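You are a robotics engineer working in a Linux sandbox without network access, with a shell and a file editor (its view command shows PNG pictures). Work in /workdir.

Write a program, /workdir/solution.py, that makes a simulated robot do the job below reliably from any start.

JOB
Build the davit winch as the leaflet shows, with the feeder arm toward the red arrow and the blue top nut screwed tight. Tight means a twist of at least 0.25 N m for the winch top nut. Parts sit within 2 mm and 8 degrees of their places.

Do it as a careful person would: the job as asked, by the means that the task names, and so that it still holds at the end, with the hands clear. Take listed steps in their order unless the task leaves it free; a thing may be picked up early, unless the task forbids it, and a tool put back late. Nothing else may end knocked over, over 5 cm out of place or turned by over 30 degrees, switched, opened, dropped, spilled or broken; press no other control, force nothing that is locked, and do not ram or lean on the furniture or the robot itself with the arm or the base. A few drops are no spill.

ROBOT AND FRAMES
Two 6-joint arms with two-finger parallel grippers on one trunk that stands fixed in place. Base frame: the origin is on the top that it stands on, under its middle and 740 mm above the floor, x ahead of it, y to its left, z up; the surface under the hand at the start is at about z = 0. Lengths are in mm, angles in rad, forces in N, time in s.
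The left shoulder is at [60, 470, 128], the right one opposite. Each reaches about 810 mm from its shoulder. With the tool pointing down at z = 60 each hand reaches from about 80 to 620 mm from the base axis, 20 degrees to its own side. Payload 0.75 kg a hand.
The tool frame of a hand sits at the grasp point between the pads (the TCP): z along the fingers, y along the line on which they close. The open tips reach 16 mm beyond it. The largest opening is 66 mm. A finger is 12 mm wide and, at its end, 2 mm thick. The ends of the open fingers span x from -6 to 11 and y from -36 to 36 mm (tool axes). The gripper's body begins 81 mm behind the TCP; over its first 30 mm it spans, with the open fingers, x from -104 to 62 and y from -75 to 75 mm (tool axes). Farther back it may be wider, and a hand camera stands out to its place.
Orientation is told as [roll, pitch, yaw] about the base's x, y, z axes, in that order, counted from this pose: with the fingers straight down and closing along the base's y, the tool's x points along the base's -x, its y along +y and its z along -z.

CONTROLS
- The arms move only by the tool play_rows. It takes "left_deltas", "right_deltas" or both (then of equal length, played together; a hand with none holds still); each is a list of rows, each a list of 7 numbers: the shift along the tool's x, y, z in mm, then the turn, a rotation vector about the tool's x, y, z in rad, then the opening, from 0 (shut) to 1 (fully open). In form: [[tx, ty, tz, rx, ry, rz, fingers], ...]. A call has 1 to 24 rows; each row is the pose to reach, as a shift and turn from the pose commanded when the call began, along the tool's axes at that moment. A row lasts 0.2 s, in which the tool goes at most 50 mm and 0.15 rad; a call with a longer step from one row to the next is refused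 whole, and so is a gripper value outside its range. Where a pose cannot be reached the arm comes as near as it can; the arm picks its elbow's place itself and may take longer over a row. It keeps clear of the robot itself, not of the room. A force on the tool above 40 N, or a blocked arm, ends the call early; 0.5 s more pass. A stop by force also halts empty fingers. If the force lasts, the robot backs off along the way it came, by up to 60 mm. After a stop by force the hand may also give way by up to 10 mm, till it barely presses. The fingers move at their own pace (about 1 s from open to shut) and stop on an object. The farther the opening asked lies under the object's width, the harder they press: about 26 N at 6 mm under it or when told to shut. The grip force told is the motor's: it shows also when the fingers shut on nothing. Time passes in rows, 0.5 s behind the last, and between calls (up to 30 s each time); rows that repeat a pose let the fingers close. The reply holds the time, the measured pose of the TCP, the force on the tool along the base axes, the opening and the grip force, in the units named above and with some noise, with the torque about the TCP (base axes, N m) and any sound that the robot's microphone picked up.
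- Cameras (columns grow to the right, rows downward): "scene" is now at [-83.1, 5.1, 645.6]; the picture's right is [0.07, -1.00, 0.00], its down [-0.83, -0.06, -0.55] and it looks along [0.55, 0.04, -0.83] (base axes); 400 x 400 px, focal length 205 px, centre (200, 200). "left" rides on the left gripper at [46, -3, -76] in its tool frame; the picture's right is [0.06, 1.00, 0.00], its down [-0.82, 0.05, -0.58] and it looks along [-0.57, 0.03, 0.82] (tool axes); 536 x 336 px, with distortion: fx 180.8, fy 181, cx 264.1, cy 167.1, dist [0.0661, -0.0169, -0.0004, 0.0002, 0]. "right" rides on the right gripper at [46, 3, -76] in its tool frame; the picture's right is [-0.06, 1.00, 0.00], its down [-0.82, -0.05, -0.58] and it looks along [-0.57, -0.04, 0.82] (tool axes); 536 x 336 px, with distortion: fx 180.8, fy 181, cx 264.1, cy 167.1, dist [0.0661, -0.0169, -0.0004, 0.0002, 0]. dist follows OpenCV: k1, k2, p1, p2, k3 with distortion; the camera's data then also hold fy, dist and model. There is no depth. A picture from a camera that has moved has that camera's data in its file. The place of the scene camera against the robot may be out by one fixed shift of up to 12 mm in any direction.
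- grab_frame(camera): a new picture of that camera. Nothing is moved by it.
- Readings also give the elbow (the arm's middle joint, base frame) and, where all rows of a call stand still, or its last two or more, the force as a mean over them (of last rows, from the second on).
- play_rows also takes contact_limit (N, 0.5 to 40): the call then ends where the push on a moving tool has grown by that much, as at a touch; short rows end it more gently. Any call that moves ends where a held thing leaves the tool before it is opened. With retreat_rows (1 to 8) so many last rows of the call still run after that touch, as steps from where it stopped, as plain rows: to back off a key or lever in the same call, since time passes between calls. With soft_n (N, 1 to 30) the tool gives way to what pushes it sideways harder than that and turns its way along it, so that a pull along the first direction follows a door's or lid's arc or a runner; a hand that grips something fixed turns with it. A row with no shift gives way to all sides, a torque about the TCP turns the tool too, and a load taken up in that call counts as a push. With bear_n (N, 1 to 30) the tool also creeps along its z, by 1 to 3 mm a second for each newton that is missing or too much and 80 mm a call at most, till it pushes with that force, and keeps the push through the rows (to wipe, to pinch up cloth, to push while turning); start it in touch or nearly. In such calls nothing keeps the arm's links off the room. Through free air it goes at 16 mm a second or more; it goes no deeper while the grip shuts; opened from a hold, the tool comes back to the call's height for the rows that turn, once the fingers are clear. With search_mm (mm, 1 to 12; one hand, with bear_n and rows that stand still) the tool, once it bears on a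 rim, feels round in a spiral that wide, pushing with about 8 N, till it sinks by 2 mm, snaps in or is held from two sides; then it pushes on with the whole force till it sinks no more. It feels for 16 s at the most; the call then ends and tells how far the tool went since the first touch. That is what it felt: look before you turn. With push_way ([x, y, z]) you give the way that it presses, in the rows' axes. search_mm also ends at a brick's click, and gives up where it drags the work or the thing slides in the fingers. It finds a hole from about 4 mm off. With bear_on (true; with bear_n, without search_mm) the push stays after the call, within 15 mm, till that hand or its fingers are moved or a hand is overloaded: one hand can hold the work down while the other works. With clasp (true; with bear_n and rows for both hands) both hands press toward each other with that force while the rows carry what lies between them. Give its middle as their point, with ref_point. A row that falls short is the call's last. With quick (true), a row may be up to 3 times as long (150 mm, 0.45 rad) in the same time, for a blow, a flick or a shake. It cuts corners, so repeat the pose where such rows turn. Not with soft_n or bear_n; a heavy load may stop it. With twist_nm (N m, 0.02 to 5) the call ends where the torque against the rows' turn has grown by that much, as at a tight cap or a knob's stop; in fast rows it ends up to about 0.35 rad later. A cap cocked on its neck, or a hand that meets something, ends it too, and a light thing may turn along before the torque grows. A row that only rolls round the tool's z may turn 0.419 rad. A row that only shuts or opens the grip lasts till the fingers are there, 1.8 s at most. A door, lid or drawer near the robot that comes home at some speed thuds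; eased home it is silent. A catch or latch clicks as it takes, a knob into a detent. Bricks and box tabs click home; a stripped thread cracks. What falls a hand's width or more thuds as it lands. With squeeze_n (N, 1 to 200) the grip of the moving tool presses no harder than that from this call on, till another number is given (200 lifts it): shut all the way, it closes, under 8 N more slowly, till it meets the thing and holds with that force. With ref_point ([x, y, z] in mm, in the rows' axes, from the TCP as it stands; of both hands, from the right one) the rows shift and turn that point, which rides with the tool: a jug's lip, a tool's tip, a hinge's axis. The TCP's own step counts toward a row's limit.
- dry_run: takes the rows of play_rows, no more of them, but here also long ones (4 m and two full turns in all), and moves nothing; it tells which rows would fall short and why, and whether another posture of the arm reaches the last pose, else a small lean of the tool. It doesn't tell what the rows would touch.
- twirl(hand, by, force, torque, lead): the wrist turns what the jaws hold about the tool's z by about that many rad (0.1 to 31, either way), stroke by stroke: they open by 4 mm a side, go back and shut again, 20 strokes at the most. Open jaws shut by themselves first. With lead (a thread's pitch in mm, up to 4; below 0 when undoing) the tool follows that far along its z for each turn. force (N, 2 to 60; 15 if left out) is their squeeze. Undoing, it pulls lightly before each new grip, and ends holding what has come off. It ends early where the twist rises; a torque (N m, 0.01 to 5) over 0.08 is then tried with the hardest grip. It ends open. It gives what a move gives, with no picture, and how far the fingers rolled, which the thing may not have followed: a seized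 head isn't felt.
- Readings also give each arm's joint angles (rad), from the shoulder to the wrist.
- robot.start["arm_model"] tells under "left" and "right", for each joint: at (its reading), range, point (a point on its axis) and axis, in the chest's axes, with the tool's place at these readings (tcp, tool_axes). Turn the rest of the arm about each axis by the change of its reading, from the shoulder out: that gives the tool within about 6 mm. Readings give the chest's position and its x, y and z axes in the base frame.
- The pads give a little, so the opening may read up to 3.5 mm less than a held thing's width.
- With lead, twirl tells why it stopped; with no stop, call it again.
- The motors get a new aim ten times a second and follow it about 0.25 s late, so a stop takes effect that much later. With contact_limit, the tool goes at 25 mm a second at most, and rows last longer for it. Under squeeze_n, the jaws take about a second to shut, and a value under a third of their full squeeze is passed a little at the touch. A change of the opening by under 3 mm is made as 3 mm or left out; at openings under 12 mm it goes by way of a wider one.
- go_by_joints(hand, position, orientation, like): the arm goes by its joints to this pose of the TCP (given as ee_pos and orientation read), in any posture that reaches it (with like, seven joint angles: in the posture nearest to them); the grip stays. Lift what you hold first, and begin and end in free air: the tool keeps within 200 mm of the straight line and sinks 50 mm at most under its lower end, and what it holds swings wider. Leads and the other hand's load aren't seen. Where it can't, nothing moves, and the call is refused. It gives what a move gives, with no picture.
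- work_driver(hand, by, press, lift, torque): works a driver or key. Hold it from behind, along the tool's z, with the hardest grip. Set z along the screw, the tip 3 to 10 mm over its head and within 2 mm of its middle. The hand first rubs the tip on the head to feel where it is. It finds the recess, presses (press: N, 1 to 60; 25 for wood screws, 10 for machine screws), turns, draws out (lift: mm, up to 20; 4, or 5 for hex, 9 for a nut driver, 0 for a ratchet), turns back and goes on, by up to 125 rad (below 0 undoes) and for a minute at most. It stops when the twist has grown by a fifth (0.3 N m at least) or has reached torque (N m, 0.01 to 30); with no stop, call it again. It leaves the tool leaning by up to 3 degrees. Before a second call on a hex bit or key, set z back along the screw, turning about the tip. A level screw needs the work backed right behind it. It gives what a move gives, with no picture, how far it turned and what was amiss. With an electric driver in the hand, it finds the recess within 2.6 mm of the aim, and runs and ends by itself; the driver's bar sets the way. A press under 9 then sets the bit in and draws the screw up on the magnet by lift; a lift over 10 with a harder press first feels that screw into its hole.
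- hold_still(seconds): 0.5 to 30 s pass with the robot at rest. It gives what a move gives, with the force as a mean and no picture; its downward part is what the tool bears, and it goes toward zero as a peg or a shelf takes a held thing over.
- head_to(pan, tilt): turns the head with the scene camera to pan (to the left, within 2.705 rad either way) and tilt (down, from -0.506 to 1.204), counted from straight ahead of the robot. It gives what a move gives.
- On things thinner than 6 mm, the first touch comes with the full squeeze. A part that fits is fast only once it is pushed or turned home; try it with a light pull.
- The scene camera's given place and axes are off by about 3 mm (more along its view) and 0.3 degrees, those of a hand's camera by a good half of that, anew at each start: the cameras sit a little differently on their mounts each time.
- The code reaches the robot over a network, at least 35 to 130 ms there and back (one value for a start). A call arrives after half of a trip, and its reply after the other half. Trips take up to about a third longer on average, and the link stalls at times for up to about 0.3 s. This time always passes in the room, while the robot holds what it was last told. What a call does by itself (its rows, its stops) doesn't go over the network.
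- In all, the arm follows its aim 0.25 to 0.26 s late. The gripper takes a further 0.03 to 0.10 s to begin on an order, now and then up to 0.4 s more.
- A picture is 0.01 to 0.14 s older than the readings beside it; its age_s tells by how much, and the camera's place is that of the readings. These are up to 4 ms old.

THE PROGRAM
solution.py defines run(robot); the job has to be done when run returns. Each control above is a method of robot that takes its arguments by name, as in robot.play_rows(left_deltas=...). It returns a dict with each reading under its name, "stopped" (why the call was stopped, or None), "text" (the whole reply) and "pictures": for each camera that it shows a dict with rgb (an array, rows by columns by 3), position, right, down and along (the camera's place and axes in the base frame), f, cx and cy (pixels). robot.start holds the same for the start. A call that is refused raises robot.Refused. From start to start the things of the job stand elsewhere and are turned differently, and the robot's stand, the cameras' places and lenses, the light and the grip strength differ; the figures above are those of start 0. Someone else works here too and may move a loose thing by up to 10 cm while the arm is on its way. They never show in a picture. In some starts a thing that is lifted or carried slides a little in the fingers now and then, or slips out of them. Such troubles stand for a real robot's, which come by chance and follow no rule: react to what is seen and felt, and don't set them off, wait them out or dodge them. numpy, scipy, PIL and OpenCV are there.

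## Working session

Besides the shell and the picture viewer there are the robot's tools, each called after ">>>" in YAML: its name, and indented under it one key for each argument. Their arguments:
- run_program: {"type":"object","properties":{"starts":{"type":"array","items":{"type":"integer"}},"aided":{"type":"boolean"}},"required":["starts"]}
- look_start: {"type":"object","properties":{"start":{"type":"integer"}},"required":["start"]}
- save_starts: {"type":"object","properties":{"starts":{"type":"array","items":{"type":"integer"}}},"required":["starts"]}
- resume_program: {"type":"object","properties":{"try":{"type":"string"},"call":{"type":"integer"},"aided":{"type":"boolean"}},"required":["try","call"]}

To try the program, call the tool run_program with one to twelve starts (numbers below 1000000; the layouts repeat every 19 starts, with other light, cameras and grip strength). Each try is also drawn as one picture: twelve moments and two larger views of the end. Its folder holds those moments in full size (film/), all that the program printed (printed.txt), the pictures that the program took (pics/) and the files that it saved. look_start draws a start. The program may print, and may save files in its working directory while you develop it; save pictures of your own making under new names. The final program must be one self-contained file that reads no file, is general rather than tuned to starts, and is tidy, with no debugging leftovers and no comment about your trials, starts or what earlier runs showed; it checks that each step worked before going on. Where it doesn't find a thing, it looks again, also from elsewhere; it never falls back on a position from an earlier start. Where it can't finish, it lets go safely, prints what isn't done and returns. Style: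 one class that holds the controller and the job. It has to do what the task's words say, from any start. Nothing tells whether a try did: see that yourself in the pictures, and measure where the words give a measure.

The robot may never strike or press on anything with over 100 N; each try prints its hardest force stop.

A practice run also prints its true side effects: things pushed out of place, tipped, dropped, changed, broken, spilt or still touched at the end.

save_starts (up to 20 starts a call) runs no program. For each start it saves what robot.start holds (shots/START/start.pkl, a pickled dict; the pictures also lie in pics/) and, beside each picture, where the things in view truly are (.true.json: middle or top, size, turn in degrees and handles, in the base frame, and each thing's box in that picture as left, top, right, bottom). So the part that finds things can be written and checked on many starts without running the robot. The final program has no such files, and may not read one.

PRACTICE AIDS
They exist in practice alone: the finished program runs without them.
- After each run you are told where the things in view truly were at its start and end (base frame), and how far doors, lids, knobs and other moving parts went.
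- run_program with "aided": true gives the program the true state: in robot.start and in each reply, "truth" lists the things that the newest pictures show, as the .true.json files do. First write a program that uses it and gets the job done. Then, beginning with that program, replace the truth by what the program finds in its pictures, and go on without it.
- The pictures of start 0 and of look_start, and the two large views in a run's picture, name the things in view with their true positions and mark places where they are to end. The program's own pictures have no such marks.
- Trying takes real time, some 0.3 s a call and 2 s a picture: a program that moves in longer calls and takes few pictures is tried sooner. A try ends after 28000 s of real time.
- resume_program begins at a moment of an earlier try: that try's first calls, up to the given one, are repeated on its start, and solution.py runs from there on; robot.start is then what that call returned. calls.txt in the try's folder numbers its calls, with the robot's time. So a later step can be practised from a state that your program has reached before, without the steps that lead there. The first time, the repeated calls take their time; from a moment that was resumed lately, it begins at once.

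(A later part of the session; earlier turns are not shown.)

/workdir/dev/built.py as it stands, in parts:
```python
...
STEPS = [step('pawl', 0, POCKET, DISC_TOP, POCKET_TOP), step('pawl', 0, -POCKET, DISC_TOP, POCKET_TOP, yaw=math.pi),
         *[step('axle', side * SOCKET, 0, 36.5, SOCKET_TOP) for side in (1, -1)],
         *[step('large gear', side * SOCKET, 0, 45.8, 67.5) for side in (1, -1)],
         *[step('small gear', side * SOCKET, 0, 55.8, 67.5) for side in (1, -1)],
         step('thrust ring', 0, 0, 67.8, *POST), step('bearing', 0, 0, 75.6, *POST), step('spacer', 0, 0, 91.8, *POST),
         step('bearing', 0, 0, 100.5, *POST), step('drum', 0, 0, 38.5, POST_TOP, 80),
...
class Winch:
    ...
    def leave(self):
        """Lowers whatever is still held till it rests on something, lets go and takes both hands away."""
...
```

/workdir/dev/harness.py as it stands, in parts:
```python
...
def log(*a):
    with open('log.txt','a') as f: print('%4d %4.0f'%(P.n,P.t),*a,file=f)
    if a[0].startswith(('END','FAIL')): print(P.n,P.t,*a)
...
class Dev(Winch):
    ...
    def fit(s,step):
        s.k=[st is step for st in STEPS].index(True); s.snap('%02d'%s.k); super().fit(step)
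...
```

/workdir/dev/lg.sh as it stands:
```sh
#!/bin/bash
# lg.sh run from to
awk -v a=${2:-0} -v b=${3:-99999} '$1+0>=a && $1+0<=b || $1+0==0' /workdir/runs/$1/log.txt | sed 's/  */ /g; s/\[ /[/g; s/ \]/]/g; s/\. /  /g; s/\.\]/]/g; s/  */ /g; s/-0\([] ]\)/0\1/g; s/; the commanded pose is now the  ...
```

```bash
cd /workdir; cat src/g_look.py src/f_motion.py
```

```text
    # ------------------------------------------------------------ looking

    def look(self, arm):
        """A picture from this hand, with the fingers blotted out."""
        view = make_view(self.robot.grab_frame(camera=arm.name)['pictures'][arm.name])
        arm.read = view.read = view.camera @ inverse(arm.given)
        view.joints = arm.q
        view.camera = self.tool(arm) @ arm.mount
        mask_fingers(view, arm.mount, arm.gap)
        return view

    def adopt(self, arm, view, fit):
        arm.errors, arm.doubt = fit.errors, fit.doubt
        view.camera = self.tool(arm) @ arm.mount

    def sight_pedestal(self, arm, view, first=None):
        """Refines the arm's errors from the pedestal. False if it doesn't show well enough."""
        back = inverse(self.pedestal)
        covers = [(*apply(back, (x, y, 0))[:2], *rest) for x, y, *rest in self.parts_bulk(arm.held)]
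        reaches = (6, 4, 3, 2, 2) if first is None else (12, 9, 6, 4, 3, 2, 2)
        fit = observe(arm, view, lambda eye: pedestal_outline(eye, covers), self.pedestal, reaches, (0.55, 30), first)
        if fit is None or fit.oddness > 8:
            return False
        self.adopt(arm, view, fit)
        return True

    def outline_of(self, part, place, holder=()):
        """The part's outline, less what other things hide of it at this place."""
        others = [row for row in self.room(part).cylinders[1:]
                  if not (holder and norm(row[:2] - place[:2, 3]) < 5)]

        def outline(eye):
            edges = part_outline(part.form, eye, holder)
            return edges[~behind(apply(place, edges[:, :3]), apply(place, eye), others, 0.8)]
        return outline

    def fit_part(self, arm, view, part, place, doubt=None):
        """Fits a part that lies about here; with doubt, whatever was seen of it before is set aside."""
        if doubt:
            watch_anew(arm, part.form, doubt)
        return observe(arm, view, self.outline_of(part, place, part.holder), place, (4, 3, 2, 1.5), (0.45, 10),
                       form=part.form)

    def resting(self, form, place, eye):
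        """The place, moved along the line of sight till the part bears on the mat or the plate."""
        points, ray = apply(place, part_points(form)), place[:3, 3] - eye
        above = (points[:, 2] - np.where(self.on_plate(points, 3), PLATE_TOP, MAT)).min()
        return shifted(place, -above * ray / ray[2]) if form.askew else place

    def settle(self, arm, view, part, fit):
        self.adopt(arm, view, fit)
        turn, period = yaw_of(inverse(part.place) @ fit.place), part.form.period
        place = fit.place @ pose(rot(2, (period and wrap(turn, period)) - turn))
        part.place = self.resting(part.form, place, view.camera[:3, 3])

    def spot_again(self, arm, view, part, half):
        """Finds the part within half of where it was last seen. False if it isn't there."""
        fits = []
        for hit in spot_part(view, part.form, part.place, half, 2):
            fit = self.fit_part(arm, view, part, hit.place, 2.5)
            if fit and hit.match + fit.support > 0.95:
                fits.append(fit)
        if fits:
            self.settle(arm, view, part, max(fits, key=lambda fit: fit.support))
        return bool(fits)

    def follow_part(self, arm, part):
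        """Looks at the part that the hand is nearing."""
        view = self.look(arm)
        self.sight_pedestal(arm, view)
        fit = self.fit_part(arm, view, part, part.place)
        if fit and fit.oddness < 5 and fit.support > 0.6:
            self.settle(arm, view, part, fit)
        elif not self.spot_again(arm, view, part, 8):
            raise Setback('the part is not where it was')

    def fit_grip(self, arm, view, spread, reaches):
        """Fits the held part, which may have moved in the fingers by this spread."""
        expected = inverse(arm.mount) @ arm.grip @ arm.illusion
        total = spread + depth_doubt(arm.held.form, expected)
        fit = fit_outline(view, self.outline_of(arm.held, self.tool(arm) @ arm.grip), expected, total, reaches)
        fit.grip = arm.grip @ from_vector(spread @ np.linalg.solve(total, to_vector(inverse(expected) @ fit.pose)))
        return fit

    def holds(self, arm):
        return arm.held is not None and arm.gap > 0.4 * min(hold.width for hold in arm.held.form.holds)

    def check_hold(self, arm):
        if not self.holds(arm):
            raise Setback('it slipped out of the fingers')

    def watch(self, arm, guided=False, anew=False):
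        """Looks how the held part sits in the fingers, and where the hand is against the pedestal.

        Faint edges mislead, so unless it is looked at anew, a slide is believed only where it fits far better.
        A part that is guided can slide only up or down.
        """
        self.check_hold(arm)
        view = self.look(arm)
        fit = kept = self.fit_grip(arm, view, play_in_grip(arm, 0.05, 0.001), (2, 1.5))
        if not guided:
            near = self.fit_grip(arm, view, play_in_grip(arm, (0.7, 0.3, 0.7), (0.01, 0.015, 0.005)), (6, 4, 3, 2, 1.5))
            fit = near if near.support > max(0.45, fit.support + (0.08 if anew else 0.22)) else fit
        if anew or fit.support < 0.55 * arm.matched:
            spread = spread_of((0.2, 0.2, 3), 0.003) if guided else play_in_grip(arm, (3, 0.55, 3), (0.02, 0.12, 0.02))
            slid = self.fit_grip(arm, view, spread, (8, 6, 4, 3, 2, 1.5))
            fit = slid if slid.support > fit.support + 0.3 and slid.count >= 10 else fit
        if fit is not kept:
            arm.grip, arm.illusion = fit.grip, inverse(fit.grip) @ arm.mount @ fit.pose
        arm.matched = fit.support if anew else (arm.matched + fit.support) / 2
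        blot(view, apply(fit.pose, part_points(arm.held.form)), 5)
        self.sight_pedestal(arm, view)

    def seen_at(self, arm, part, place):
        """Whether the hand's camera shows the top of the part at this place on the pedestal."""
        view, outline = self.look(arm), self.outline_of(part, place)
        self.sight_pedestal(arm, view)

        def top(eye):
            edges = outline(eye)
            return edges[edges[:, 2] > part.form.height - 9]

        expected = inverse(view.camera) @ place
        fit = fit_outline(view, top, expected, spread_of((0.7, 0.7, 2), (0.01, 0.01, 0.06)), (5, 4, 3, 2, 1.5))
        off = to_vector(inverse(expected) @ fit.pose)
        return fit.support > part.form.shows and fit.count > 11 and norm(off[:2]) < 2.5 and abs(off[2]) < 3

    def is_seated(self, arm, part, place):
        """Looks for the part at this place: from where the hand is, then from elsewhere."""
        if self.seen_at(arm, part, place):
            return True
        for option in vantages(self.room(), arm, place[:3, 3] + part.form.height * UP, 190)[:11:5]:
            if self.try_travel(arm, option.tool) and self.seen_at(arm, part, place):
                return True
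        return False

    # ------------------------------------------------------------ finding the things

    def view_scene(self, picture):
        """Finds pedestal, mat and leaflet, to about a centimetre; the pedestal's yaw up to quarter turns."""
        view = make_view(picture)
        place, match = spot_pedestal(view, (350, 0), 300, np.radians(np.arange(0, 90, 10)))
        if match < 0.5:
            return False
        edges = np.vstack([loop(PLATE, PLATE_TOP, 9, 0.06), rim(60, 34.7)])
        place = view.camera @ fit_outline(view, lambda eye: edges, inverse(view.camera) @ place,
                                          spread_of((8, 8, 3), (0.005, 0.005, 0.1)), (3, 2, 1.5)).pose
        self.pedestal = upright([*place[:2, 3], 0], yaw_of(place))
        self.mat = spot_mat(view, self.pedestal)
        self.leaflet, match = spot_leaflet(view, self.mat)
        return match > 0.4

    def find_bench(self):
        pan, tilt = self.reply['head pan, tilt']
        seen = self.view_scene(self.reply['pictures']['scene'])
        for by in (0.0, 0.3, -0.3):
            if not seen:
                self.reply = self.robot.head_to(pan=pan + by, tilt=min(1.2, tilt + 0.1))
                seen = self.view_scene(self.robot.grab_frame(camera='scene')['pictures']['scene'])
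        if not seen:
            raise Setback('the pedestal and the leaflet were not found')
        for arm in self.arms:
            self.regain(arm)
            self.park(arm)
        self.view_scene(self.robot.grab_frame(camera='scene')['pictures']['scene'])

    def calibrate(self, arm, quarters):
        """Learns the camera's place from the fingers, and the arm's errors from several views of the pedestal."""
        view = make_view(self.robot.start['pictures'][arm.name])
        fit = fit_outline(view, lambda eye: finger_outline(66), inverse(arm.given), spread_of((1.3, 1.3, 2), 0.002),
                          (12, 7, 4, 2, 2), frame=np.eye(4))
        if fit.support > 0.6:
            arm.mount = inverse(fit.pose)
        options = vantages(self.room(), arm, self.pedestal[:3, 3] + 60 * UP, 250)
        visited, good = [], 0
        while options and good < 3 and len(visited) < 7:
            option = min(options, key=lambda option: option.cost - 5 * min(
                [norm(to_vector(inverse(option.tool) @ tool)[3:]) for tool in visited] + [0.8]))
            options = [other for other in options if other is not option]
            visited.append(option.tool)
            if not self.try_travel(arm, option.tool):
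                continue
            view = self.look(arm)
            if good:
                good += self.sight_pedestal(arm, view)
                continue
            yaws = yaw_of(self.pedestal) + np.radians([90 * k + off for k in range(quarters) for off in (-5, 0, 5)])
            place, match = spot_pedestal(view, self.pedestal[:2, 3], 45, yaws)
            if match > 0.6:
                turn = round(wrap(yaw_of(place) - yaw_of(self.pedestal)) / (TURN / 4)) * TURN / 4
                self.pedestal = self.pedestal @ pose(rot(2, turn))
                good += self.sight_pedestal(arm, view, place)
        if not good:
            raise Setback(f'the {arm.name} hand does not see the pedestal')

    def on_plate(self, points, margin=0):
        return (abs(apply(inverse(self.pedestal), points)[..., :2]) < np.subtract(PLATE[0], margin)).all(-1)

    def on_mat(self, points):
        return (abs(apply(inverse(self.mat.place), points)[..., :2]) < self.mat.half).all(-1)

    def mat_cells(self, step, margin):
        xs, ys = [np.linspace(-half, half, round(2 * half / step) + 1) for half in self.mat.half - margin]
        cells = apply(self.mat.place, block(xs, ys, (0,)))
        return cells[~self.on_plate(cells)]

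    def covered(self, view, cells):
        """Which of these points show well in the view."""
        eye = view.camera[:3, 3]
        local = apply(inverse(view.camera), cells)
        near = (norm(local) < self.floor + 210) & (eye[2] - cells[:, 2] > 0.6 * norm(local)) & (local[:, 2] > 0)
        for offset in block((-15, 15), (-15, 15), (0,)):
            near &= in_sight(view, pixels_of(view, cells + offset))
        return near & ~behind(cells, eye, self.room().cylinders[1:], 5)

    def spot_form(self, arm, view, kind, form, cells):
        """What looks like a part of this form among the cells. Stray forms and former letdowns count for less."""
        centre, eye = (cells.min(0) + cells.max(0))[:2] / 2, view.camera[:3, 3]
        hits = spot_part(view, form, upright([*centre, form.rests]), norm(cells[:, :2] - centre).max() + 25, 4)
        if form.standing or form.askew:
            hits = [closer for hit in hits for closer in spot_closer(view, form, hit.place)]
        found = []
        for hit in hits:
            part, at = Record(kind=kind, form=form, place=hit.place, holder=form.holder, eye=eye), hit.place[:3, 3]
            near = form.askew if self.on_plate(at) else self.on_mat(at) and norm((cells - at)[:, :2]).min() < 35
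            fit = self.fit_part(arm, view, part, hit.place, 2.5) if near else None
            part.score = hit.match + fit.support - 0.15 * (form is not SHAPES[kind]) if fit else 0.0
            if part.score > (0.9 if form.askew else 1.0):
                part.place = self.resting(form, fit.place, eye)
                part.score -= 0.25 * sum(one.form is form and norm((one.place - part.place)[:2, 3]) < 12
                                         for one in self.letdowns)
                found.append(part)
        return found

    def sift(self, candidates, wanted):
        """The best candidates that lie neither in nor behind other things, where a part is easily mistaken."""
        chosen = []
        for part in sorted(candidates, key=lambda part: -part.score - 0.012 * min(part.form.radius, 25)):
            room_for = sum(other.kind == part.kind for other in chosen) < wanted.count(part.kind)
            taken = np.array([*self.room().cylinders, *[row for other in chosen for row in bulk_of(other)]])
            apart = (norm(taken[:, :2] - part.place[:2, 3]) > taken[:, 2] + 0.7 * part.form.radius).all()
            face = apply(part.place, [part.form.face[0] * UP])
            if room_for and apart and not behind(face, part.eye, taken[1:], -3).any():
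                chosen.append(part)
        return chosen

    def survey(self, wanted, around=None, strays=STRAYS, repeat=0):
        """Looks over the mat, or first around a point, till parts of all these kinds are found.

        Each repeat takes other points of view, as low as the height of such parts allows.
        """
        cells = self.mat_cells(25, 20)
        self.floor = min(TALLEST, 40 + max(SHAPES[kind].height for kind in wanted)) if repeat else TALLEST
        worth = np.ones(len(cells)) if around is None else np.exp(-norm(cells - around) / 70)
        room, options, candidates, chosen = self.room(), [], [], []
        for arm in self.arms:
            lens = self.look(arm)
            for target in self.mat_cells(110, 55):
                for option in vantages(room, arm, target, self.floor + 125)[repeat::5][:2]:
                    lens.camera = option.tool @ arm.mount
                    options.append(Record(arm=arm, tool=option.tool, cost=option.cost, shows=self.covered(lens, cells)))
        while options and worth.any() and (len(chosen) < len(wanted) or min(part.score for part in chosen) < 1.15):
            best = max(options, key=lambda option: worth @ option.shows / (4 + option.cost + 4 * option.arm.parked))
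            options = [option for option in options if option is not best]
            if not worth @ best.shows:
                break
            if not self.try_travel(best.arm, best.tool):
                continue
            view = self.look(best.arm)
            self.sight_pedestal(best.arm, view)
            shows = self.covered(view, cells)
            worth[shows] = 0
            sure = [part.kind for part in chosen if part.score > 1.4]
            for kind, form in [*SHAPES.items(), *strays]:
                if shows.any() and sure.count(kind) < wanted.count(kind):
                    candidates += self.spot_form(best.arm, view, kind, form, cells[shows])
            chosen = self.sift(candidates, wanted)
        self.loose += chosen
        self.floor = MAT
from e_plan import *  #DEV


class Setback(Exception):
    """A step didn't go as it should."""


class Winch:
    """The controller of both arms, and the job."""

    def __init__(self, robot):
        self.robot = robot
        self.reply = robot.start
        self.arms = [self.make_arm(name) for name in ('left', 'right')]
        self.pedestal = self.leaflet = self.mat = None
        self.loose, self.fitted, self.holders, self.letdowns, self.failed_holds = [], [], [], [], []
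        self.floor = TALLEST

    # ------------------------------------------------------------ moving

    def make_arm(self, name):
        arm = arm_dimensions(self.reply['arm_model'][name], np.array(self.reply['chest position'], float))
        arm.name, arm.held, arm.opening, arm.parked = name, None, 66.0, False
        arm.errors, arm.doubt = np.zeros(len(ERROR_SPREAD)), np.diag(ERROR_SPREAD ** 2)
        arm.lags, arm.lag_doubt = USUAL_LAGS.copy(), np.array([np.diag(row ** 2) for row in LAG_SPREAD])
        arm.q = np.array(self.reply[name + '_joint angles'])[[0, 1, 3, 4, 5, 6]]
        self.read(arm)
        arm.command = arm.read
        arm.given = arm.mount = inverse(arm.read) @ camera_pose(self.reply['pictures'][name])
        return arm

    def read(self, arm):
        turn = Rotation.from_euler('xyz', self.reply[arm.name + '_orientation']).as_matrix()
        arm.read = pose(turn @ POINTING_DOWN, self.reply[arm.name + '_ee_pos'])
        arm.gap = self.reply[arm.name + '_finger_gap']
        q = joints_for(arm, arm.read)
        if q is not None:
            forget(arm, q - arm.q)
            arm.q = q

    def tool(self, arm):
        """Where the tool truly is."""
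        return true_pose(arm, arm.q, arm.read)[0]

    def regain(self, arm):
        """Makes the present pose the commanded one, where it isn't known what was last commanded."""
        arm.command = arm.read
        try:
            self.reply = self.robot.go_by_joints(
                hand=arm.name, position=self.reply[arm.name + '_ee_pos'],
                orientation=self.reply[arm.name + '_orientation'], like=self.reply[arm.name + '_joint angles'])
        except self.robot.Refused:
            return
        self.read(arm)

    def play(self, arm, poses, **options):
        """Commands these poses, one a row. False if the robot stopped on the way or led the tool by itself."""
        for first in range(0, len(poses), 24):
            back = inverse(arm.command)
            rows = [[*map(float, to_vector(back @ M)), arm.opening / 66] for M in poses[first:first + 24]]
            try:
                self.reply = self.robot.play_rows(**{arm.name + '_deltas': rows}, **options)
            except self.robot.Refused as refusal:
                raise Setback(f'a move was refused: {refusal}')
            self.read(arm)
            arm.command = poses[first + len(rows) - 1]
            if self.reply['stopped'] or 'search_mm' in options or 'commanded pose' in self.reply['text']:
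                self.regain(arm)
                return False
        return True

    def follow(self, arm, path, pace=1.0, learn=True, **options):
        """Leads the joints' readings along this path, commanding ahead by what each joint trails."""
        start, lag = arm.q, arm.q - joints_for(arm, arm.command)
        commands, last, moved = [start - lag], start, np.zeros(6)
        for q in path:
            going = abs(q - last) > (0.0015 if len(path) > 1 else 1e-5)
            step = np.where(going, q - last, 0)
            moved = np.where(step * moved < 0, step, moved + step)
            lag = np.where(going, lag_at(arm, q, np.sign(step)), lag)
            if len(commands) == 1:
                commands.append(start - lag)
            last = np.where(going, q, last)
            commands.append(last - lag)
        commands = np.array(commands)
        poses = [forward(arm, q)[0] for q in commands]
        steps = np.array([to_vector(inverse(a) @ b) for a, b in zip(poses, poses[1:])])
        length = np.r_[0, np.cumsum(np.maximum(norm(steps[:, :3]) / 40, norm(steps[:, 3:]) / 0.12) / pace + 1e-6)]
        count = math.ceil(length[-1] + min(1.5, 3 * length[-1]))
        speeds = np.minimum(1, (np.minimum(np.arange(count) + 0.3, np.arange(count)[::-1]) + 0.6) / 1.9)
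        marks = np.cumsum(speeds) / speeds.sum() * length[-1]
        rows = [forward(arm, [np.interp(mark, length, joint) for joint in commands.T])[0] for mark in marks]
        done = self.play(arm, rows + rows[-1:], **options)
        if done and learn and abs(arm.q - last).max() > 0.045:
            self.regain(arm)
        elif done and learn:
            learn_lags(arm, arm.q - commands[-1], moved)
        return done

    def straight(self, arm, goal, pace=0.5, learn=True, **options):
        """Moves the tool along a line to this true pose."""
        start = self.tool(arm)
        way = to_vector(inverse(start) @ goal)
        count = int(max(norm(way[:3]) / 12, norm(way[3:]) / 0.1)) + 1
        path = [readings_for(arm, start @ from_vector(way * (k + 1) / count)) for k in range(count)]
        if any(q is None for q in path):
            raise Setback('out of reach')
        return self.follow(arm, path, pace, learn, **options)

    def nudge(self, arm, goal, point, learn=True):
        """A short, exact move of a point on the tool. A joint that would have to turn back is spared if it can be."""
        tool = self.tool(arm)
        weights = 1 / np.array([0.4, 0.4, 0.8, 0.012, 0.012, 0.015])
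        wanted = weights * np.r_[apply(goal, point) - apply(tool, point), to_vector(goal @ inverse(tool))[3:]]
        if norm(wanted / weights) > 30:
            return self.straight(arm, goal, learn=learn)
        read, points, axes = forward(arm, arm.q)
        J = weights[:, None] * jacobian(pose(p=apply(read, point)), points, axes)
        lag, options = arm.q - joints_for(arm, arm.command), []
        up, down = lag_at(arm, arm.q, 1), lag_at(arm, arm.q, -1)
        for used in np.ndindex((2,) * 6):
            step = np.linalg.lstsq(J * used, wanted, rcond=1e-9)[0]
            play = abs(np.where(step > 0, up, down) - lag)
            options.append((norm(J @ step - wanted) ** 2 + norm(used * norm(J.T) * (0.12 * play + 0.0005)) ** 2, step))
        return self.follow(arm, [arm.q + min(options, key=lambda option: option[0])[1]], 0.3, learn)

    def relax(self, arm):
        """Stops pressing on anything, without moving."""
        self.play(arm, [forward(arm, arm.q - lag_at(arm, arm.q, 0))[0]])

    def travel(self, arm, goal):
        """Moves the tool to this true pose by a way that is clear of everything."""
        points = hand_points(arm.gap)
        if arm.held:
            points = np.vstack([points, apply(arm.grip, part_points(arm.held.form))])
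        path = route(self.room(arm.held), arm, self.tool(arm), goal, points)
        if path is None:
            raise Setback('no free way')
        if not self.follow(arm, [q - joint_errors(arm, q - arm.errors[:6]) @ arm.errors for q in path[1:]]):
            raise Setback(f'a move was cut short ({self.reply["stopped"]})')

    def try_travel(self, arm, goal):
        try:
            self.use(arm)
            self.travel(arm, goal)
        except Setback:
            return False
        return True

    def rise(self, arm, by):
        self.straight(arm, shifted(self.tool(arm), by * UP), learn=False)

    def set_gap(self, arm, gap):
        arm.opening = min(66.0, gap)
        self.play(arm, [arm.command] * (math.ceil(abs(arm.opening - arm.gap) / 14) + 1))

    def parts_bulk(self, without=None):
        return self.holders + [row for part in self.loose + self.fitted if part is not without for row in bulk_of(part)]

    def room(self, without=None):
        """What stands in the way of the arms."""
        rows = [MAST] + cylinders_of([tier[1:] for tier in PEDESTAL], self.pedestal) + self.parts_bulk(without)
        for side in (1, -1):
            rows += [(*apply(self.pedestal, (side * SOCKET, 0, 0))[:2], 8.5, DISC_TOP, SOCKET_TOP),
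                     (*apply(self.pedestal, (0, side * POCKET, 0))[:2], 10, DISC_TOP, POCKET_TOP)]
        return Record(cylinders=np.array(rows), pedestal=self.pedestal, leaflet=self.leaflet, mat=self.mat,
                      floor=self.floor, failed_holds=self.failed_holds)

    def park(self, arm):
        """Takes the hand out of the other's way, to its own side."""
        side = np.sign(arm.shoulder[1])
        if not arm.parked:
            self.travel(arm, pose(tool_axes(0, 0.2), arm.shoulder * (1, 1, 0) + (330, side * 10, 300)))
            arm.parked = True

    def use(self, arm):
        for other in self.arms:
            if other is not arm:
                self.park(other)
        arm.parked = False
```

```bash
cd /workdir; grep -n "drop" -i dev/*.py | grep -v "^dev/built" | head -20; cat dev/build.py; cat runs/035_start104/calls.txt | sed -n '88,104p' | cut -c1-120; ls runs/035_start104/st
```

```text
dev/c2.py:4:w.drop=('axle',390,-50,50,0.45)
dev/c3.py:1:w.drop=('axle',395,-45,12,0.0)
dev/c3.py:4:    w.drop=('spindle',60,-110,12,0.0); w.drops=[('spindle',130,-260,14,0.3)]
dev/e36.py:7:# The forms that parts may take once they are dropped or knocked over. One that is askew leans or lies on the plate.
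dev/harness.py:123:        if getattr(s,'drop',None) and s.drop[0]==arm.held.kind:
dev/harness.py:124:            _,x,y,z,tip=s.drop; s.drop=(getattr(s,'drops',None) or [None]).pop(0); R=(s.tool(arm)@arm.grip)[:3,:3]
dev/harness.py:126:            log('DROP from',z); s.travel(arm,pose(R@rot(1,tip),(x,y,z))@inverse(arm.grip)); s.set_gap(arm,arm.gap+25); s.set_gap(arm,0); raise Setback('test drop')
import sys,glob,re
src=''.join(''.join(l for l in open(f) if '#DEV' not in l) for f in sorted(glob.glob('/workdir/src/[a-z]_*.py')))
open('/workdir/dev/built.py','w').write(src)
if 'final' in sys.argv: open('/workdir/solution.py','w').write(src)
else: open('/workdir/solution.py','w').write(src+'\n\nCFG=%r\n'%(sys.argv[1] if len(sys.argv)>1 else '')+open('/workdir/dev/harness.py').read())
88 157.4 s grab_frame
89 158.2 s play_rows
90 159.3 s play_rows
91 160.9 s play_rows
92 161.0 s grab_frame
93 164.5 s play_rows
94 164.6 s grab_frame
95 166.2 s play_rows
96 166.3 s grab_frame
97 167.7 s play_rows
98 167.8 s grab_frame
99 169.0 s play_rows
100 169.1 s grab_frame
101 170.7 s play_rows
102 173.3 s play_rows
103 173.3 s grab_frame
104 179.6 s play_rows
02.pkl
16.pkl
r0047.pkl
r0103.pkl
```

View /workdir/runs/035_start104/film.png

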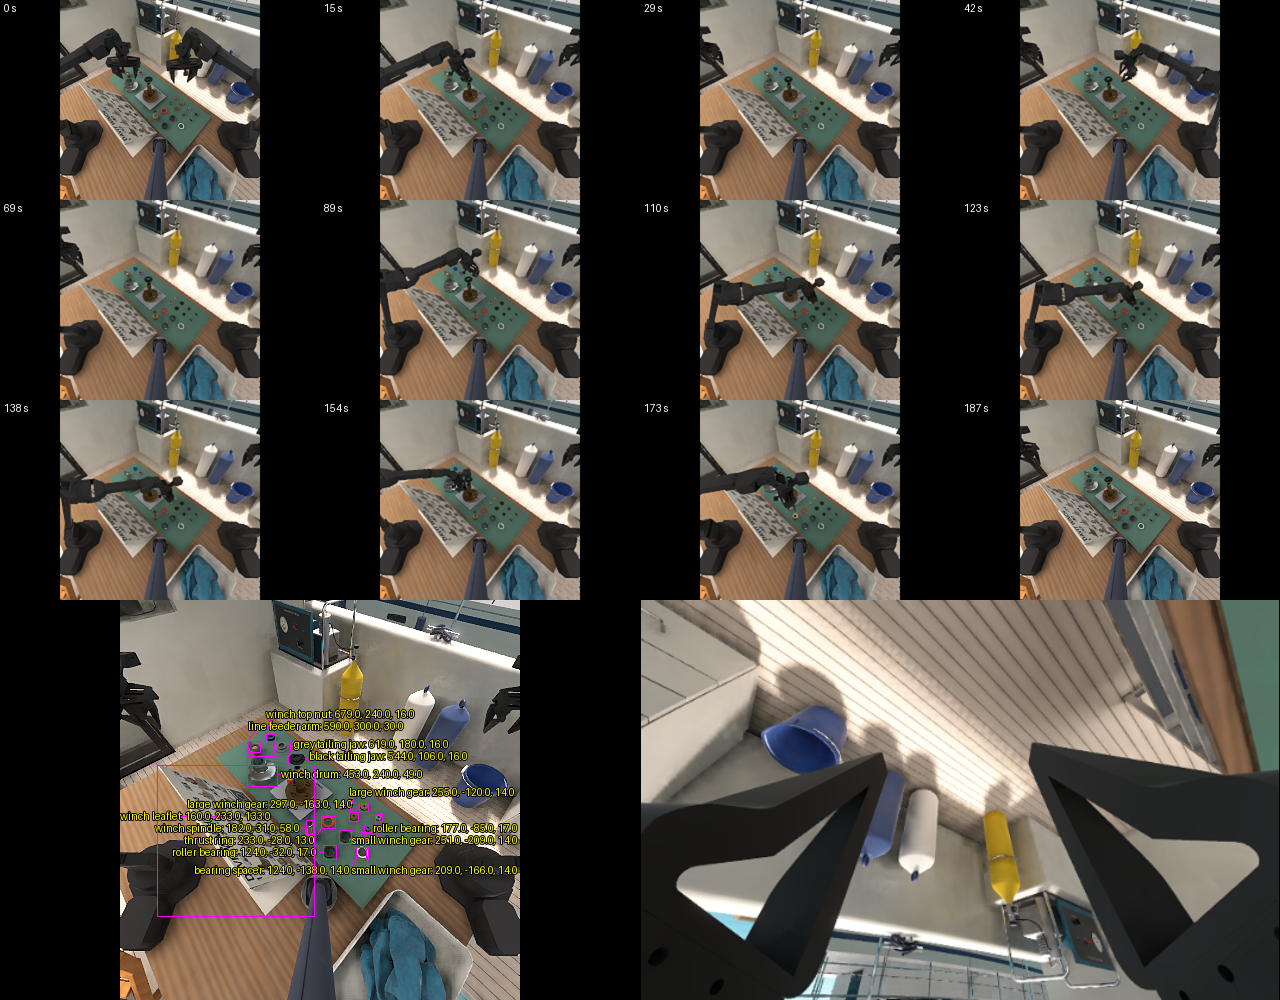

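```bash
cd /workdir; dev/lg.sh 035_start104 | head -50 | cut -c1-200; cat dev/z13.py; ls runs/035_start104/pics | head -50
```

```text
 33 0 SNAP 02
 33 0 PLAN axle left cost 1.2 link 20 tilt 20.0 yaw -60.0 -94.5 from [304 -69] to [389 109 36] 1.4s
 34 102 travel left [304 -68 97] miss [0.7 -0.2 0]
 35 102 part 0.83/70 odd 0.7 at [305.6 -69] 0.0 moved [1.5 -0.1] arm [0 0 0.2] | ped none 1.00
 36 104 straight z 65.4 miss [-0.5 0.1 0.4] [-0.1 0 0.1] F [0.9, -2.8, 4.6]
 36 104 nudge z 53.6 miss [-0.5 0.1 0.4] [-0.1 0 0.1]
 37 104 part 0.80/66 odd 0.8 at [305.6 -69.2] 0.0 moved [0 -0.2] arm [0 0 0.3] | ped none 0.94
 38 106 nudge z 32.6 miss [-0.7 1.3 0.4] [-0.1 0.1 -0.1]
 39 106 part 0.69/57 odd 0.9 at [305.6 -69.2] 0.0 moved [-0.1 0.1] arm [-0.2 0.2 -0.6] | ped none 0.86
 40 107 nudge z 28.6 miss [-0.4 0.7 -0.2] [-0.2 0.1 -0.1]
 41 107 part 0.75/61 odd 0.5 at [305.6 -69.2] 0.0 moved [0 0] arm [0 0 0.2] | ped none 0.85
 42 108 gap 0 -> 6.8 28.8
 43 110 straight z 82.8 miss [-1.2 0.2 -2.2] [0.1 0.2 -0.4] F [0.2, -1.4, -7.1]
 44 110 watch ['0.58/11', '1.00/17', '0.82/14'] dgrip [-0.8 0 0] [0 -0.6 0] off [31.6 -194.5 13.3] [-0.2 0 33.9] | ped none 1.00
 44 110 DROP from 12
 45 112 travel left [394 -44 43] miss [3.3 2.6 -0.3]
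 46 114 gap 31.8 -> 31.8 0.0
 47 116 gap 0 -> 6.8 28.9
 47 116 SETBACK axle test drop
 47 116 SNAP r0047
 48 118 travel left [305 -68 74] miss [-0.3 -0.6 0.1]
 49 118 watch ['0.41/7', '1.00/16'] dgrip [-0.6 0 -0.1] [0 -0.3 0] off [0.6 -1.7 34.7] [-0.3 -0.3 0] | ped none 0.94
 51 120 watch ['0.94/15', '1.00/15'] dgrip [0 0 0] [0 0 0] off [-0.3 0.2 21.7] [-0.6 -0.4 -0.1] | ped none 1.00
 51 120 lower 28.3 -> 30.7 [-0.3 0.2] [-0.6 -0.4 -0.1] F [7 -18 -1]
 53 121 watch ['0.88/14', '0.88/14'] dgrip [0 0 0] [0 0 0] off [-0.3 -0.8 17.6] [-1.1 -0.6 -0.2] | ped none 0.93
 53 121 lower 23.8 -> 26.6 [-0.3 -0.8] [-1.1 -0.6 -0.2] F [7 -16 -2]
 55 123 watch ['0.88/14', '0.82/14'] dgrip [0 0 0] [0 0 0] off [-0.7 0.5 10.9] [-1.4 -0.7 -0.2] | ped none 0.93
 55 123 lower 20.3 -> 19.9 [-0.7 0.5] [-1.4 -0.7 -0.2] F [8 -16 -2]
 57 124 watch ['0.62/10'] dgrip [0 0 0] [0 0 0] off [-0.5 0.2 9.1] [-2.1 -0.9 -0.3] | ped none 1.00
 57 124 lower 13.3 -> 18.1 [-0.5 0.2] [-2.1 -0.9 -0.3] F [6 -13 2]
 58 128  {'bear_n': 5,  'search_mm': 3} |  3 (left hand): it sank and bears again, or is held from two sides | 
 59 129 regain left [0 0.1 -0.1] 
 60 129 watch ['0.17/1', '0.71/5'] dgrip [0 0 0] [0 0 0] off [1.1 -2.2 1.1] [-4 -1.8 -0.2] | ped none 0.85
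 60 129 FELT [1.1 -1.3 -8.2] level 10.1 F [-0.8, 0.5, 7.8]
 62 131 watch ['0.17/1', '0.57/4'] dgrip [0 0 0] [0 0 0] off [0.9 -1.9 1] [-0.9 -0.3 0.1] | ped none 0.85
 62 131 lower 7.0 -> 10.0 [0.9 -1.9] [-0.9 -0.3 0.1] F [-5 10 0]
 64 133 gap 14.3 -> 14.8 0.0
 65 135 straight z 65.6 miss [-0.3 0.1 -1.1] [0.2 0.1 0.2] F [0.6, -1.0, -7.1]
 65 135 RECOVERED False
 65 135 PLAN axle left cost 1.2 link 37 tilt 28.0 yaw -70.0 -74.5 from [306 -69] to [389 109 36] 1.8s
 66 138 travel left [305 -67 98] miss [0.2 0.3 -0.6]
 67 138 part 0.68/57 odd 0.4 at [305.3 -69.3] 0.0 moved [-0.3 -0.1] arm [0 0 -0.1] | ped none 1.00
 68 140 straight z 65.6 miss [0.1 0.7 -1.5] [-0.1 0 0] F [-0.5, 1.6, 3.2]
 68 140 nudge z 54.0 miss [0.1 0.7 -1.5] [-0.1 0 0]
 69 140 part 0.74/62 odd 1.1 at [305.3 -69.5] 0.0 moved [0.1 -0.2] arm [-0.1 -0.1 0.5] | ped none 1.00
 70 142 nudge z 33.0 miss [-0.9 1.6 -0.3] [-0.1 0.2 -0.1]
 71 142 part 0.81/68 odd 0.8 at [305.4 -69.6] 0.0 moved [0.1 -0.1] arm [-0.2 0.1 -0.3] | ped none 1.00
 72 143 nudge z 29.0 miss [-0.5 1.3 -1.4] [0 0.2 -0.1]
 73 143 part 0.80/65 odd 0.6 at [305.4 -69.7] 0.0 moved [0 -0.1] arm [0 0.1 0] | ped none 0.91
 74 145 gap 0 -> 6.5 29.0
from off import *
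# whole pictures with all loose parts' outlines as known at a later view
run=sys.argv[1]; ims=[]
for n in sys.argv[2:]:
    w,a,v=loadv(run,n); it=[(inverse(v.camera)@p.place,lambda e,p=p:part_outline(p.form,e)) for p in w.loose if p is not a.held]
    im=cv2.resize(v.rgb,None,fx=1.5,fy=1.5,interpolation=cv2.INTER_CUBIC); im=(255*(im/255.)**.7).astype(np.uint8)
    for M,out in it:
        e=out(inverse(M)[:3,3]); Q=apply(M,e[:,:3]); uv=project(v,Q); ok=(Q[:,2]>15)&in_sight(v,uv)
        for u in uv[ok][::2]: cv2.circle(im,tuple(np.round(u*1.5).astype(int).tolist()),1,(0,255,255),-1)
    im=np.ascontiguousarray(im[::-1,::-1]); cv2.putText(im,'%s %s'%(run,n),(5,20),0,.6,(255,255,0),2); ims.append(im)
sheet(ims,2)
045_left.json
045_left.png
047_left.json
047_left.png
050_left.json
050_left.png
052_left.json
052_left.png
054_left.json
054_left.png
058_left.json
058_left.png
064_left.json
064_left.png
066_left.json
066_left.png
068_left.json
068_left.png
071_left.json
071_left.png
073_left.json
073_left.png
077_left.json
077_left.png
079_left.json
079_left.png
085_left.json
085_left.png
087_left.json
087_left.png
089_left.json
089_left.png
091_left.json
091_left.png
095_left.json
095_left.png
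097_left.json
097_left.png
099_left.json
099_left.png
101_left.json
101_left.png
104_left.json
104_left.png
106_left.json
106_left.png
108_left.json
108_left.png
112_left.json
112_left.png
```

```bash
cd /workdir; cp -r src src_035; sed -i 's/s.set_gap(arm,arm.gap+25); s.set_gap(arm,0); raise Setback/s.set_gap(arm,arm.gap+25); s.rise(arm,45); s.set_gap(arm,0); raise Setback/' dev/harness.py
cat > dev/c3.py <<'EOF'
w.drop=('axle',395,-45,9,0.0)
try:
    w.fit(STEPS[2])
    w.drop=('spindle',390,-50,9,0.0); w.drops=[('spindle',400,-30,12,0.3)]
    w.fit(STEPS[16])
except Setback as e: log('FAIL',e)
w.leave()
EOF
python3 dev/build.py "draw=0,resume='030_start104/st/00.pkl',code='c3.py',calls=330"; awk 'length>120' dev/built.py | wc -l; grep -n "MAT\b *[=,]" src/*.py | head -3
```

```text
0
src/c_shapes.py:8:MAT, TALLEST, BESIDE_MAT = 9.0, 110.0, 60.0
src/c_shapes.py:46:    usual = dict(tiers=[], rims=[], prisms=[], tilts=np.radians([0, 10, 20, 28, 36, 44]), period=0.0, yaws=1, rests=MAT,
src/d_find.py:50:    chart = from_above(view, pedestal[:2, 3], MAT, 600, 4.0)
```

>>> resume_program:
  try: "030_start104"
  call: 33

```text
start 104: the program ran to its end; ended at 187 s after 78 calls; force stops 0; side effects: none; picture: runs/036_start104/film.png
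truly, at the start (base frame, mm): gear axle middle [339.0, -120.0, 25.0], turned 45.0 degrees; large winch gear middle [297.0, -163.0, 14.0], turned 45.0 degrees; small winch gear middle [251.0, -209.0, 14.0], turned 45.0 degrees; winch pawl middle [209.0, -251.0, 19.0], turned 45.0 degrees; gear axle middle [297.0, -78.0, 25.0], turned 45.0 degrees; large winch gear middle [255.0, -120.0, 14.0], turned 45.0 degrees; small winch gear middle [209.0, -166.0, 14.0], turned 45.0 degrees; thrust ring middle [233.0, -28.0, 13.0], turned 45.0 degrees; roller bearing middle [177.0, -85.0, 17.0], turned 45.0 degrees; bearing spacer middle [124.0, -138.0, 14.0], turned 45.0 degrees; roller bearing middle [124.0, -32.0, 17.0], turned 45.0 degrees; winch drum middle [453.0, 240.0, 49.0], turned 45.0 degrees; black tailing jaw middle [544.0, 106.0, 16.0], turned 45.0 degrees; grey tailing jaw middle [619.0, 180.0, 16.0], turned 45.0 degrees; line feeder arm middle [590.0, 300.0, 30.0], turned 45.0 degrees; winch spindle middle [182.0, 30.0, 58.0], turned 45.0 degrees
truly, at the end (base frame, mm): large winch gear middle [297.0, -163.0, 14.0], turned 45.0 degrees; small winch gear middle [251.0, -209.0, 14.0], turned 45.0 degrees; gear axle middle [383.0, 100.0, 53.0], turned 31.0 degrees; large winch gear middle [255.0, -120.0, 14.0], turned 45.0 degrees; small winch gear middle [209.0, -166.0, 14.0], turned 45.0 degrees; thrust ring middle [233.0, -28.0, 13.0], turned 45.0 degrees; roller bearing middle [177.0, -85.0, 17.0], turned 45.0 degrees; bearing spacer middle [124.0, -138.0, 14.0], turned 45.0 degrees; roller bearing middle [124.0, -32.0, 17.0], turned 45.0 degrees; winch drum middle [453.0, 240.0, 49.0], turned 45.0 degrees; black tailing jaw middle [545.0, 106.0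, 16.0], turned 45.0 degrees; grey tailing jaw middle [619.0, 180.0, 16.0], turned 45.0 degrees; line feeder arm middle [590.0, 300.0, 30.0], turned 45.0 degrees; winch spindle middle [432.0, -32.0, 19.0], turned 103.0 degrees; winch top nut middle [679.0, 240.0, 16.0], turned 45.0 degrees; winch leaflet middle [170.0, 223.0, 133.0], turned 45.0 degrees
axle: test drop
spindle: no free way
106 178.7 FAIL a move was cut short (None)
111 187.3 END wall 175
```

```bash
cd /workdir; dev/lg.sh 036_start104 | grep -E "PLAN|found|SETBACK|DROP|SEEN|FAIL|RETRY|TRACE|force|gap" | cut -c1-200
```

```text
 33 0 PLAN axle left cost 1.2 link 20 tilt 20.0 yaw -60.0 -94.5 from [304 -69] to [389 109 36] 1.8s
 54 118 gap 0 -> 6.8 29.0
 56 120 DROP from 9
 58 124 gap 31.8 -> 31.8 0.0
 60 128 gap 0 -> 0.0 22.6
 60 128 SETBACK axle test drop
 61 129 gap 10.0 -> 10.0 0.0
 66 135 found axle [398.1 -43.9 9] 0.0 1.35
 66 135 PLAN axle left cost 1.4 link 21 tilt 28.0 yaw -60.0 -74.5 from [398 -44] to [389 109 36] 1.6s
 75 147 gap 0 -> 6.8 29.1
 91 161 gap 14.3 -> 14.8 0.1
 93 163 SEEN axle 0.96/23 [-0.1 0 -0.7] ped 0.83/134 odd 0.6 d [0 0.2 -0.1]
 93 163 PLAN spindle left cost 3.5 link 64 tilt 20.0 yaw -70.0 -54.5 from [188 38] to [363 83 76] 0.6s
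 102 173 gap 0 -> 20.8 29.0
 104 175 DROP from 9
 104 175 SETBACK spindle no free way
 104 175 DROP from 12
 106 179 FAIL a move was cut short (None)
 107 180  {'contact_limit': 15} |  2 (left hand): the force on the tool changed by as much as was asked; the commanded pose now lies on the row's line, as far along as the tool got | 
 109 182 gap 30.8 -> 30.8 0.0
```

```bash
cd /workdir; dev/lg.sh 036_start104 | tail -14 | cut -c1-330; tail -8 runs/036_start104/calls.txt; ls runs/036_start104/st; sed -n 95,175p dev/harness.py
```

```text
 104 175 DROP from 9
 104 175 SETBACK spindle no free way
 104 175 SNAP r0104
 104 175 DROP from 12
 105 178  {} |  10 (left hand): the arm was blocked | the left upper arm leant on something, up to 15 N
 106 179 regain left [-0.9 0.6 -8] 
 106 179 FAIL a move was cut short (None)
 107 180  {'contact_limit': 15} |  2 (left hand): the force on the tool changed by as much as was asked; the commanded pose now lies on the row's line, as far along as the tool got | 
 108 181 regain left [-1.1 2 -8.2] 
 108 181 straight z 110.8 miss [-1.1 2 17.3] [1 0.7 -0.1] F [-18.2, 21.7, -5.4]
 109 182 gap 30.8 -> 30.8 0.0
 110 183 straight z 158.2 miss [-0.3 0.3 7.9] [-1.4 -1.1 0.5] F [8.6, -9.9, 2.6]
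 111 187 travel left [390 480 300] miss [-0.4 0.3 0.5]
 111 187 END wall 175
104 175.3 s grab_frame
105 177.9 s play_rows
106 178.7 s go_by_joints
107 179.8 s play_rows
108 180.6 s go_by_joints
109 181.7 s play_rows
110 183.3 s play_rows
111 187.3 s play_rows
02.pkl
16.pkl
r0060.pkl
r0104.pkl
        q0,c0,l0=arm.q,joints_for(arm,arm.command),arm.lags.copy(); r=super().follow(arm,path,pace,learn,**k)
        with open('lags.pkl','ab') as f: pickle.dump(dict(n=P.n,arm=arm.name,q0=q0,c0=c0,q=arm.q,c=joints_for(arm,arm.command),path=np.array(path),lags=l0,ok=r,learn=learn,held=arm.held and arm.held.kind,F=s.reply[arm.name+'_force']),f)
        return r
    def lower(s,arm,goal,level,*a,**k):
        s.quiet=1
        try: super().lower(arm,goal,level,*a,**k)
        finally: s.quiet=0
        M=inverse(goal)@s.tool(arm)@arm.grip
        log('   lower %.1f -> %.1f'%(level,s.level(arm)),M[:2,3].round(1),deg(to_vector(M)[3:]),'F',np.round(s.reply[arm.name+'_force']))
    quiet=0
    def next_leg(s,step):
        t=time.time(); l=super().next_leg(step); part=l.part; s.goal=l.goal
        k=link_clearance(s.room(),l.arm,joints_for(l.arm,shifted(grasp_pose(part.form,part.place,l.hold,l.tilt),-l.arm.errors[FOOT])))
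        log('PLAN',part.kind+(' FALLEN rights=%s'%l.rights if part.form.standing else ''),l.arm.name,'cost %.1f link %.0f tilt'%(l.cost,k),deg(l.tilt),'yaw',deg(wrap(yaw_of(part.place)+l.hold.yaw)),deg(wrap(yaw_of(l.goal)+l.hold.yaw)),'from',part.place[:2,3].round(),'to',l.goal[:3,3].round(),'%.1fs'%(time.time()-t)); return l
    def pass_gate(s,arm,goal,gate,*a):
        r=super().pass_gate(arm,goal,gate,*a)
        if not r: log('RETRY gate',gate)
        return r
    def sink(s,arm,goal,level):
        r=super().sink(arm,goal,level)
        if not r: log('RETRY sink',level)
        return r
    def press_home(s,arm,goal,*a):
        r=super().press_home(arm,goal,*a)
        if not r: log('RETRY home')
        return r
    def put(s,arm,goal,*a,**k):
        s.goal=goal
        if getattr(s,'drop',None) and s.drop[0]==arm.held.kind:
            _,x,y,z,tip=s.drop; s.drop=(getattr(s,'drops',None) or [None]).pop(0); R=(s.tool(arm)@arm.grip)[:3,:3]
            while clearance(s.room(arm.held),apply(pose(R@rot(1,tip),(x,y,z))@inverse(arm.grip),hand_points(66)))<6: z+=5
            log('DROP from',z); s.travel(arm,pose(R@rot(1,tip),(x,y,z))@inverse(arm.grip)); s.set_gap(arm,arm.gap+25); s.rise(arm,45); s.set_gap(arm,0); raise Setback('test drop')
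        return super().put(arm,goal,*a,**k)
    def seen_at(s,arm,part,place):
        r=super().seen_at(arm,part,place); m=P.view.marks[-1]
        log('SEEN' if r else 'UNSEEN',part.kind,'%.2f/%d'%(m[2],m[4]),(inverse(place)@P.view.camera@m[0])[:3,3].round(1),s.ped); return r
    def recover(s,leg):
        log('SETBACK',leg.part.kind,sys.exc_info()[1]); s.leg=leg; s.snap('r%04d'%P.n); r=super().recover(leg); log('RECOVERED',r); return r
    def approach(s,leg):
        r=super().approach(leg)
        if not r: log('RETRY plan')
        return r
    def roll(s,arm,angle,*a,**k):
        q=arm.q[5]; r=super().roll(arm,angle,*a,**k)
        log('   roll %.2f did %.2f'%(angle,arm.q[5]-q),r,'tip',((s.tool(arm)-s.pedestal)[:3,3]-15.5*UP).round(1),'lean',deg(lean_of(s.tool(arm)@pose(POINTING_DOWN))),'twist %.2f'%s.twist(arm),'gap',arm.gap); return r
    def pull_tight(s,arm,idle):
        s.tw=[]; r=super().pull_tight(arm,idle); log('TIGHT',r,np.round(s.tw,2),'gap',arm.gap); return r
    tw=[]
    def twist(s,arm):
        t=super().twist(arm); s.tw.append(t); return t
    def tighten(s,nut):
        s.k=18; s.snap('18'); super().tighten(nut)
    def fit(s,step):
        s.k=[st is step for st in STEPS].index(True); s.snap('%02d'%s.k); super().fit(step)
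    def survey(s,*a,**k):
        n=len(s.loose); r=super().survey(*a,**k)
        for p in s.loose[n:]: log('   found','FALLEN' if p.form.standing else 'ASKEW %s'%deg(p.place[:2,2]) if p.form.askew else '',p.kind,p.place[:3,3].round(1),deg(yaw_of(p.place)),'%.2f'%p.score)
        return r
    def calibrate(s,arm,*a):
        super().calibrate(arm,*a); log('CAL',arm.name,(arm.errors[:11]*1000).round(),arm.errors[11:14].round(1),'ped',s.pedestal[:2,3].round(1),deg(yaw_of(s.pedestal)),'leaflet',s.leaflet[:2,3].round())
def run(robot):
    global P
    P=Proxy(robot); t0=time.time()
    try:
        if 'resume' in OPT:
            x=pickle.load(open('/workdir/runs/'+OPT['resume'],'rb'))
            P.n,d=x if len(x)==2 else (int(OPT['resume'][-8:-4]),dict(x[0],reply={}))
            w=Dev.__new__(Dev); w.__dict__.update(d); w.robot=P
            upgrade(w)
            if 'code' in OPT: globals()['w']=w; exec(open('/workdir/dev/'+OPT['code']).read(),globals()); return
            for k in range(OPT.get('first',w.k),OPT.get('upto',18)): w.fit(STEPS[k])
            if OPT.get('upto',18)==18: w.tighten(w.fitted[-1])
            w.leave()
        elif 'upto' in OPT:
            w=Dev(P); w.prepare()
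            for k in range(OPT['upto']): w.fit(STEPS[k])
            w.leave()
        else: Dev(P).build()
    except Exception as e: log('TRACE',traceback.format_exc()[-1500:]); log('FAIL',repr(e))
    finally: flush(); log('END wall %.0f'%(time.time()-t0))
```

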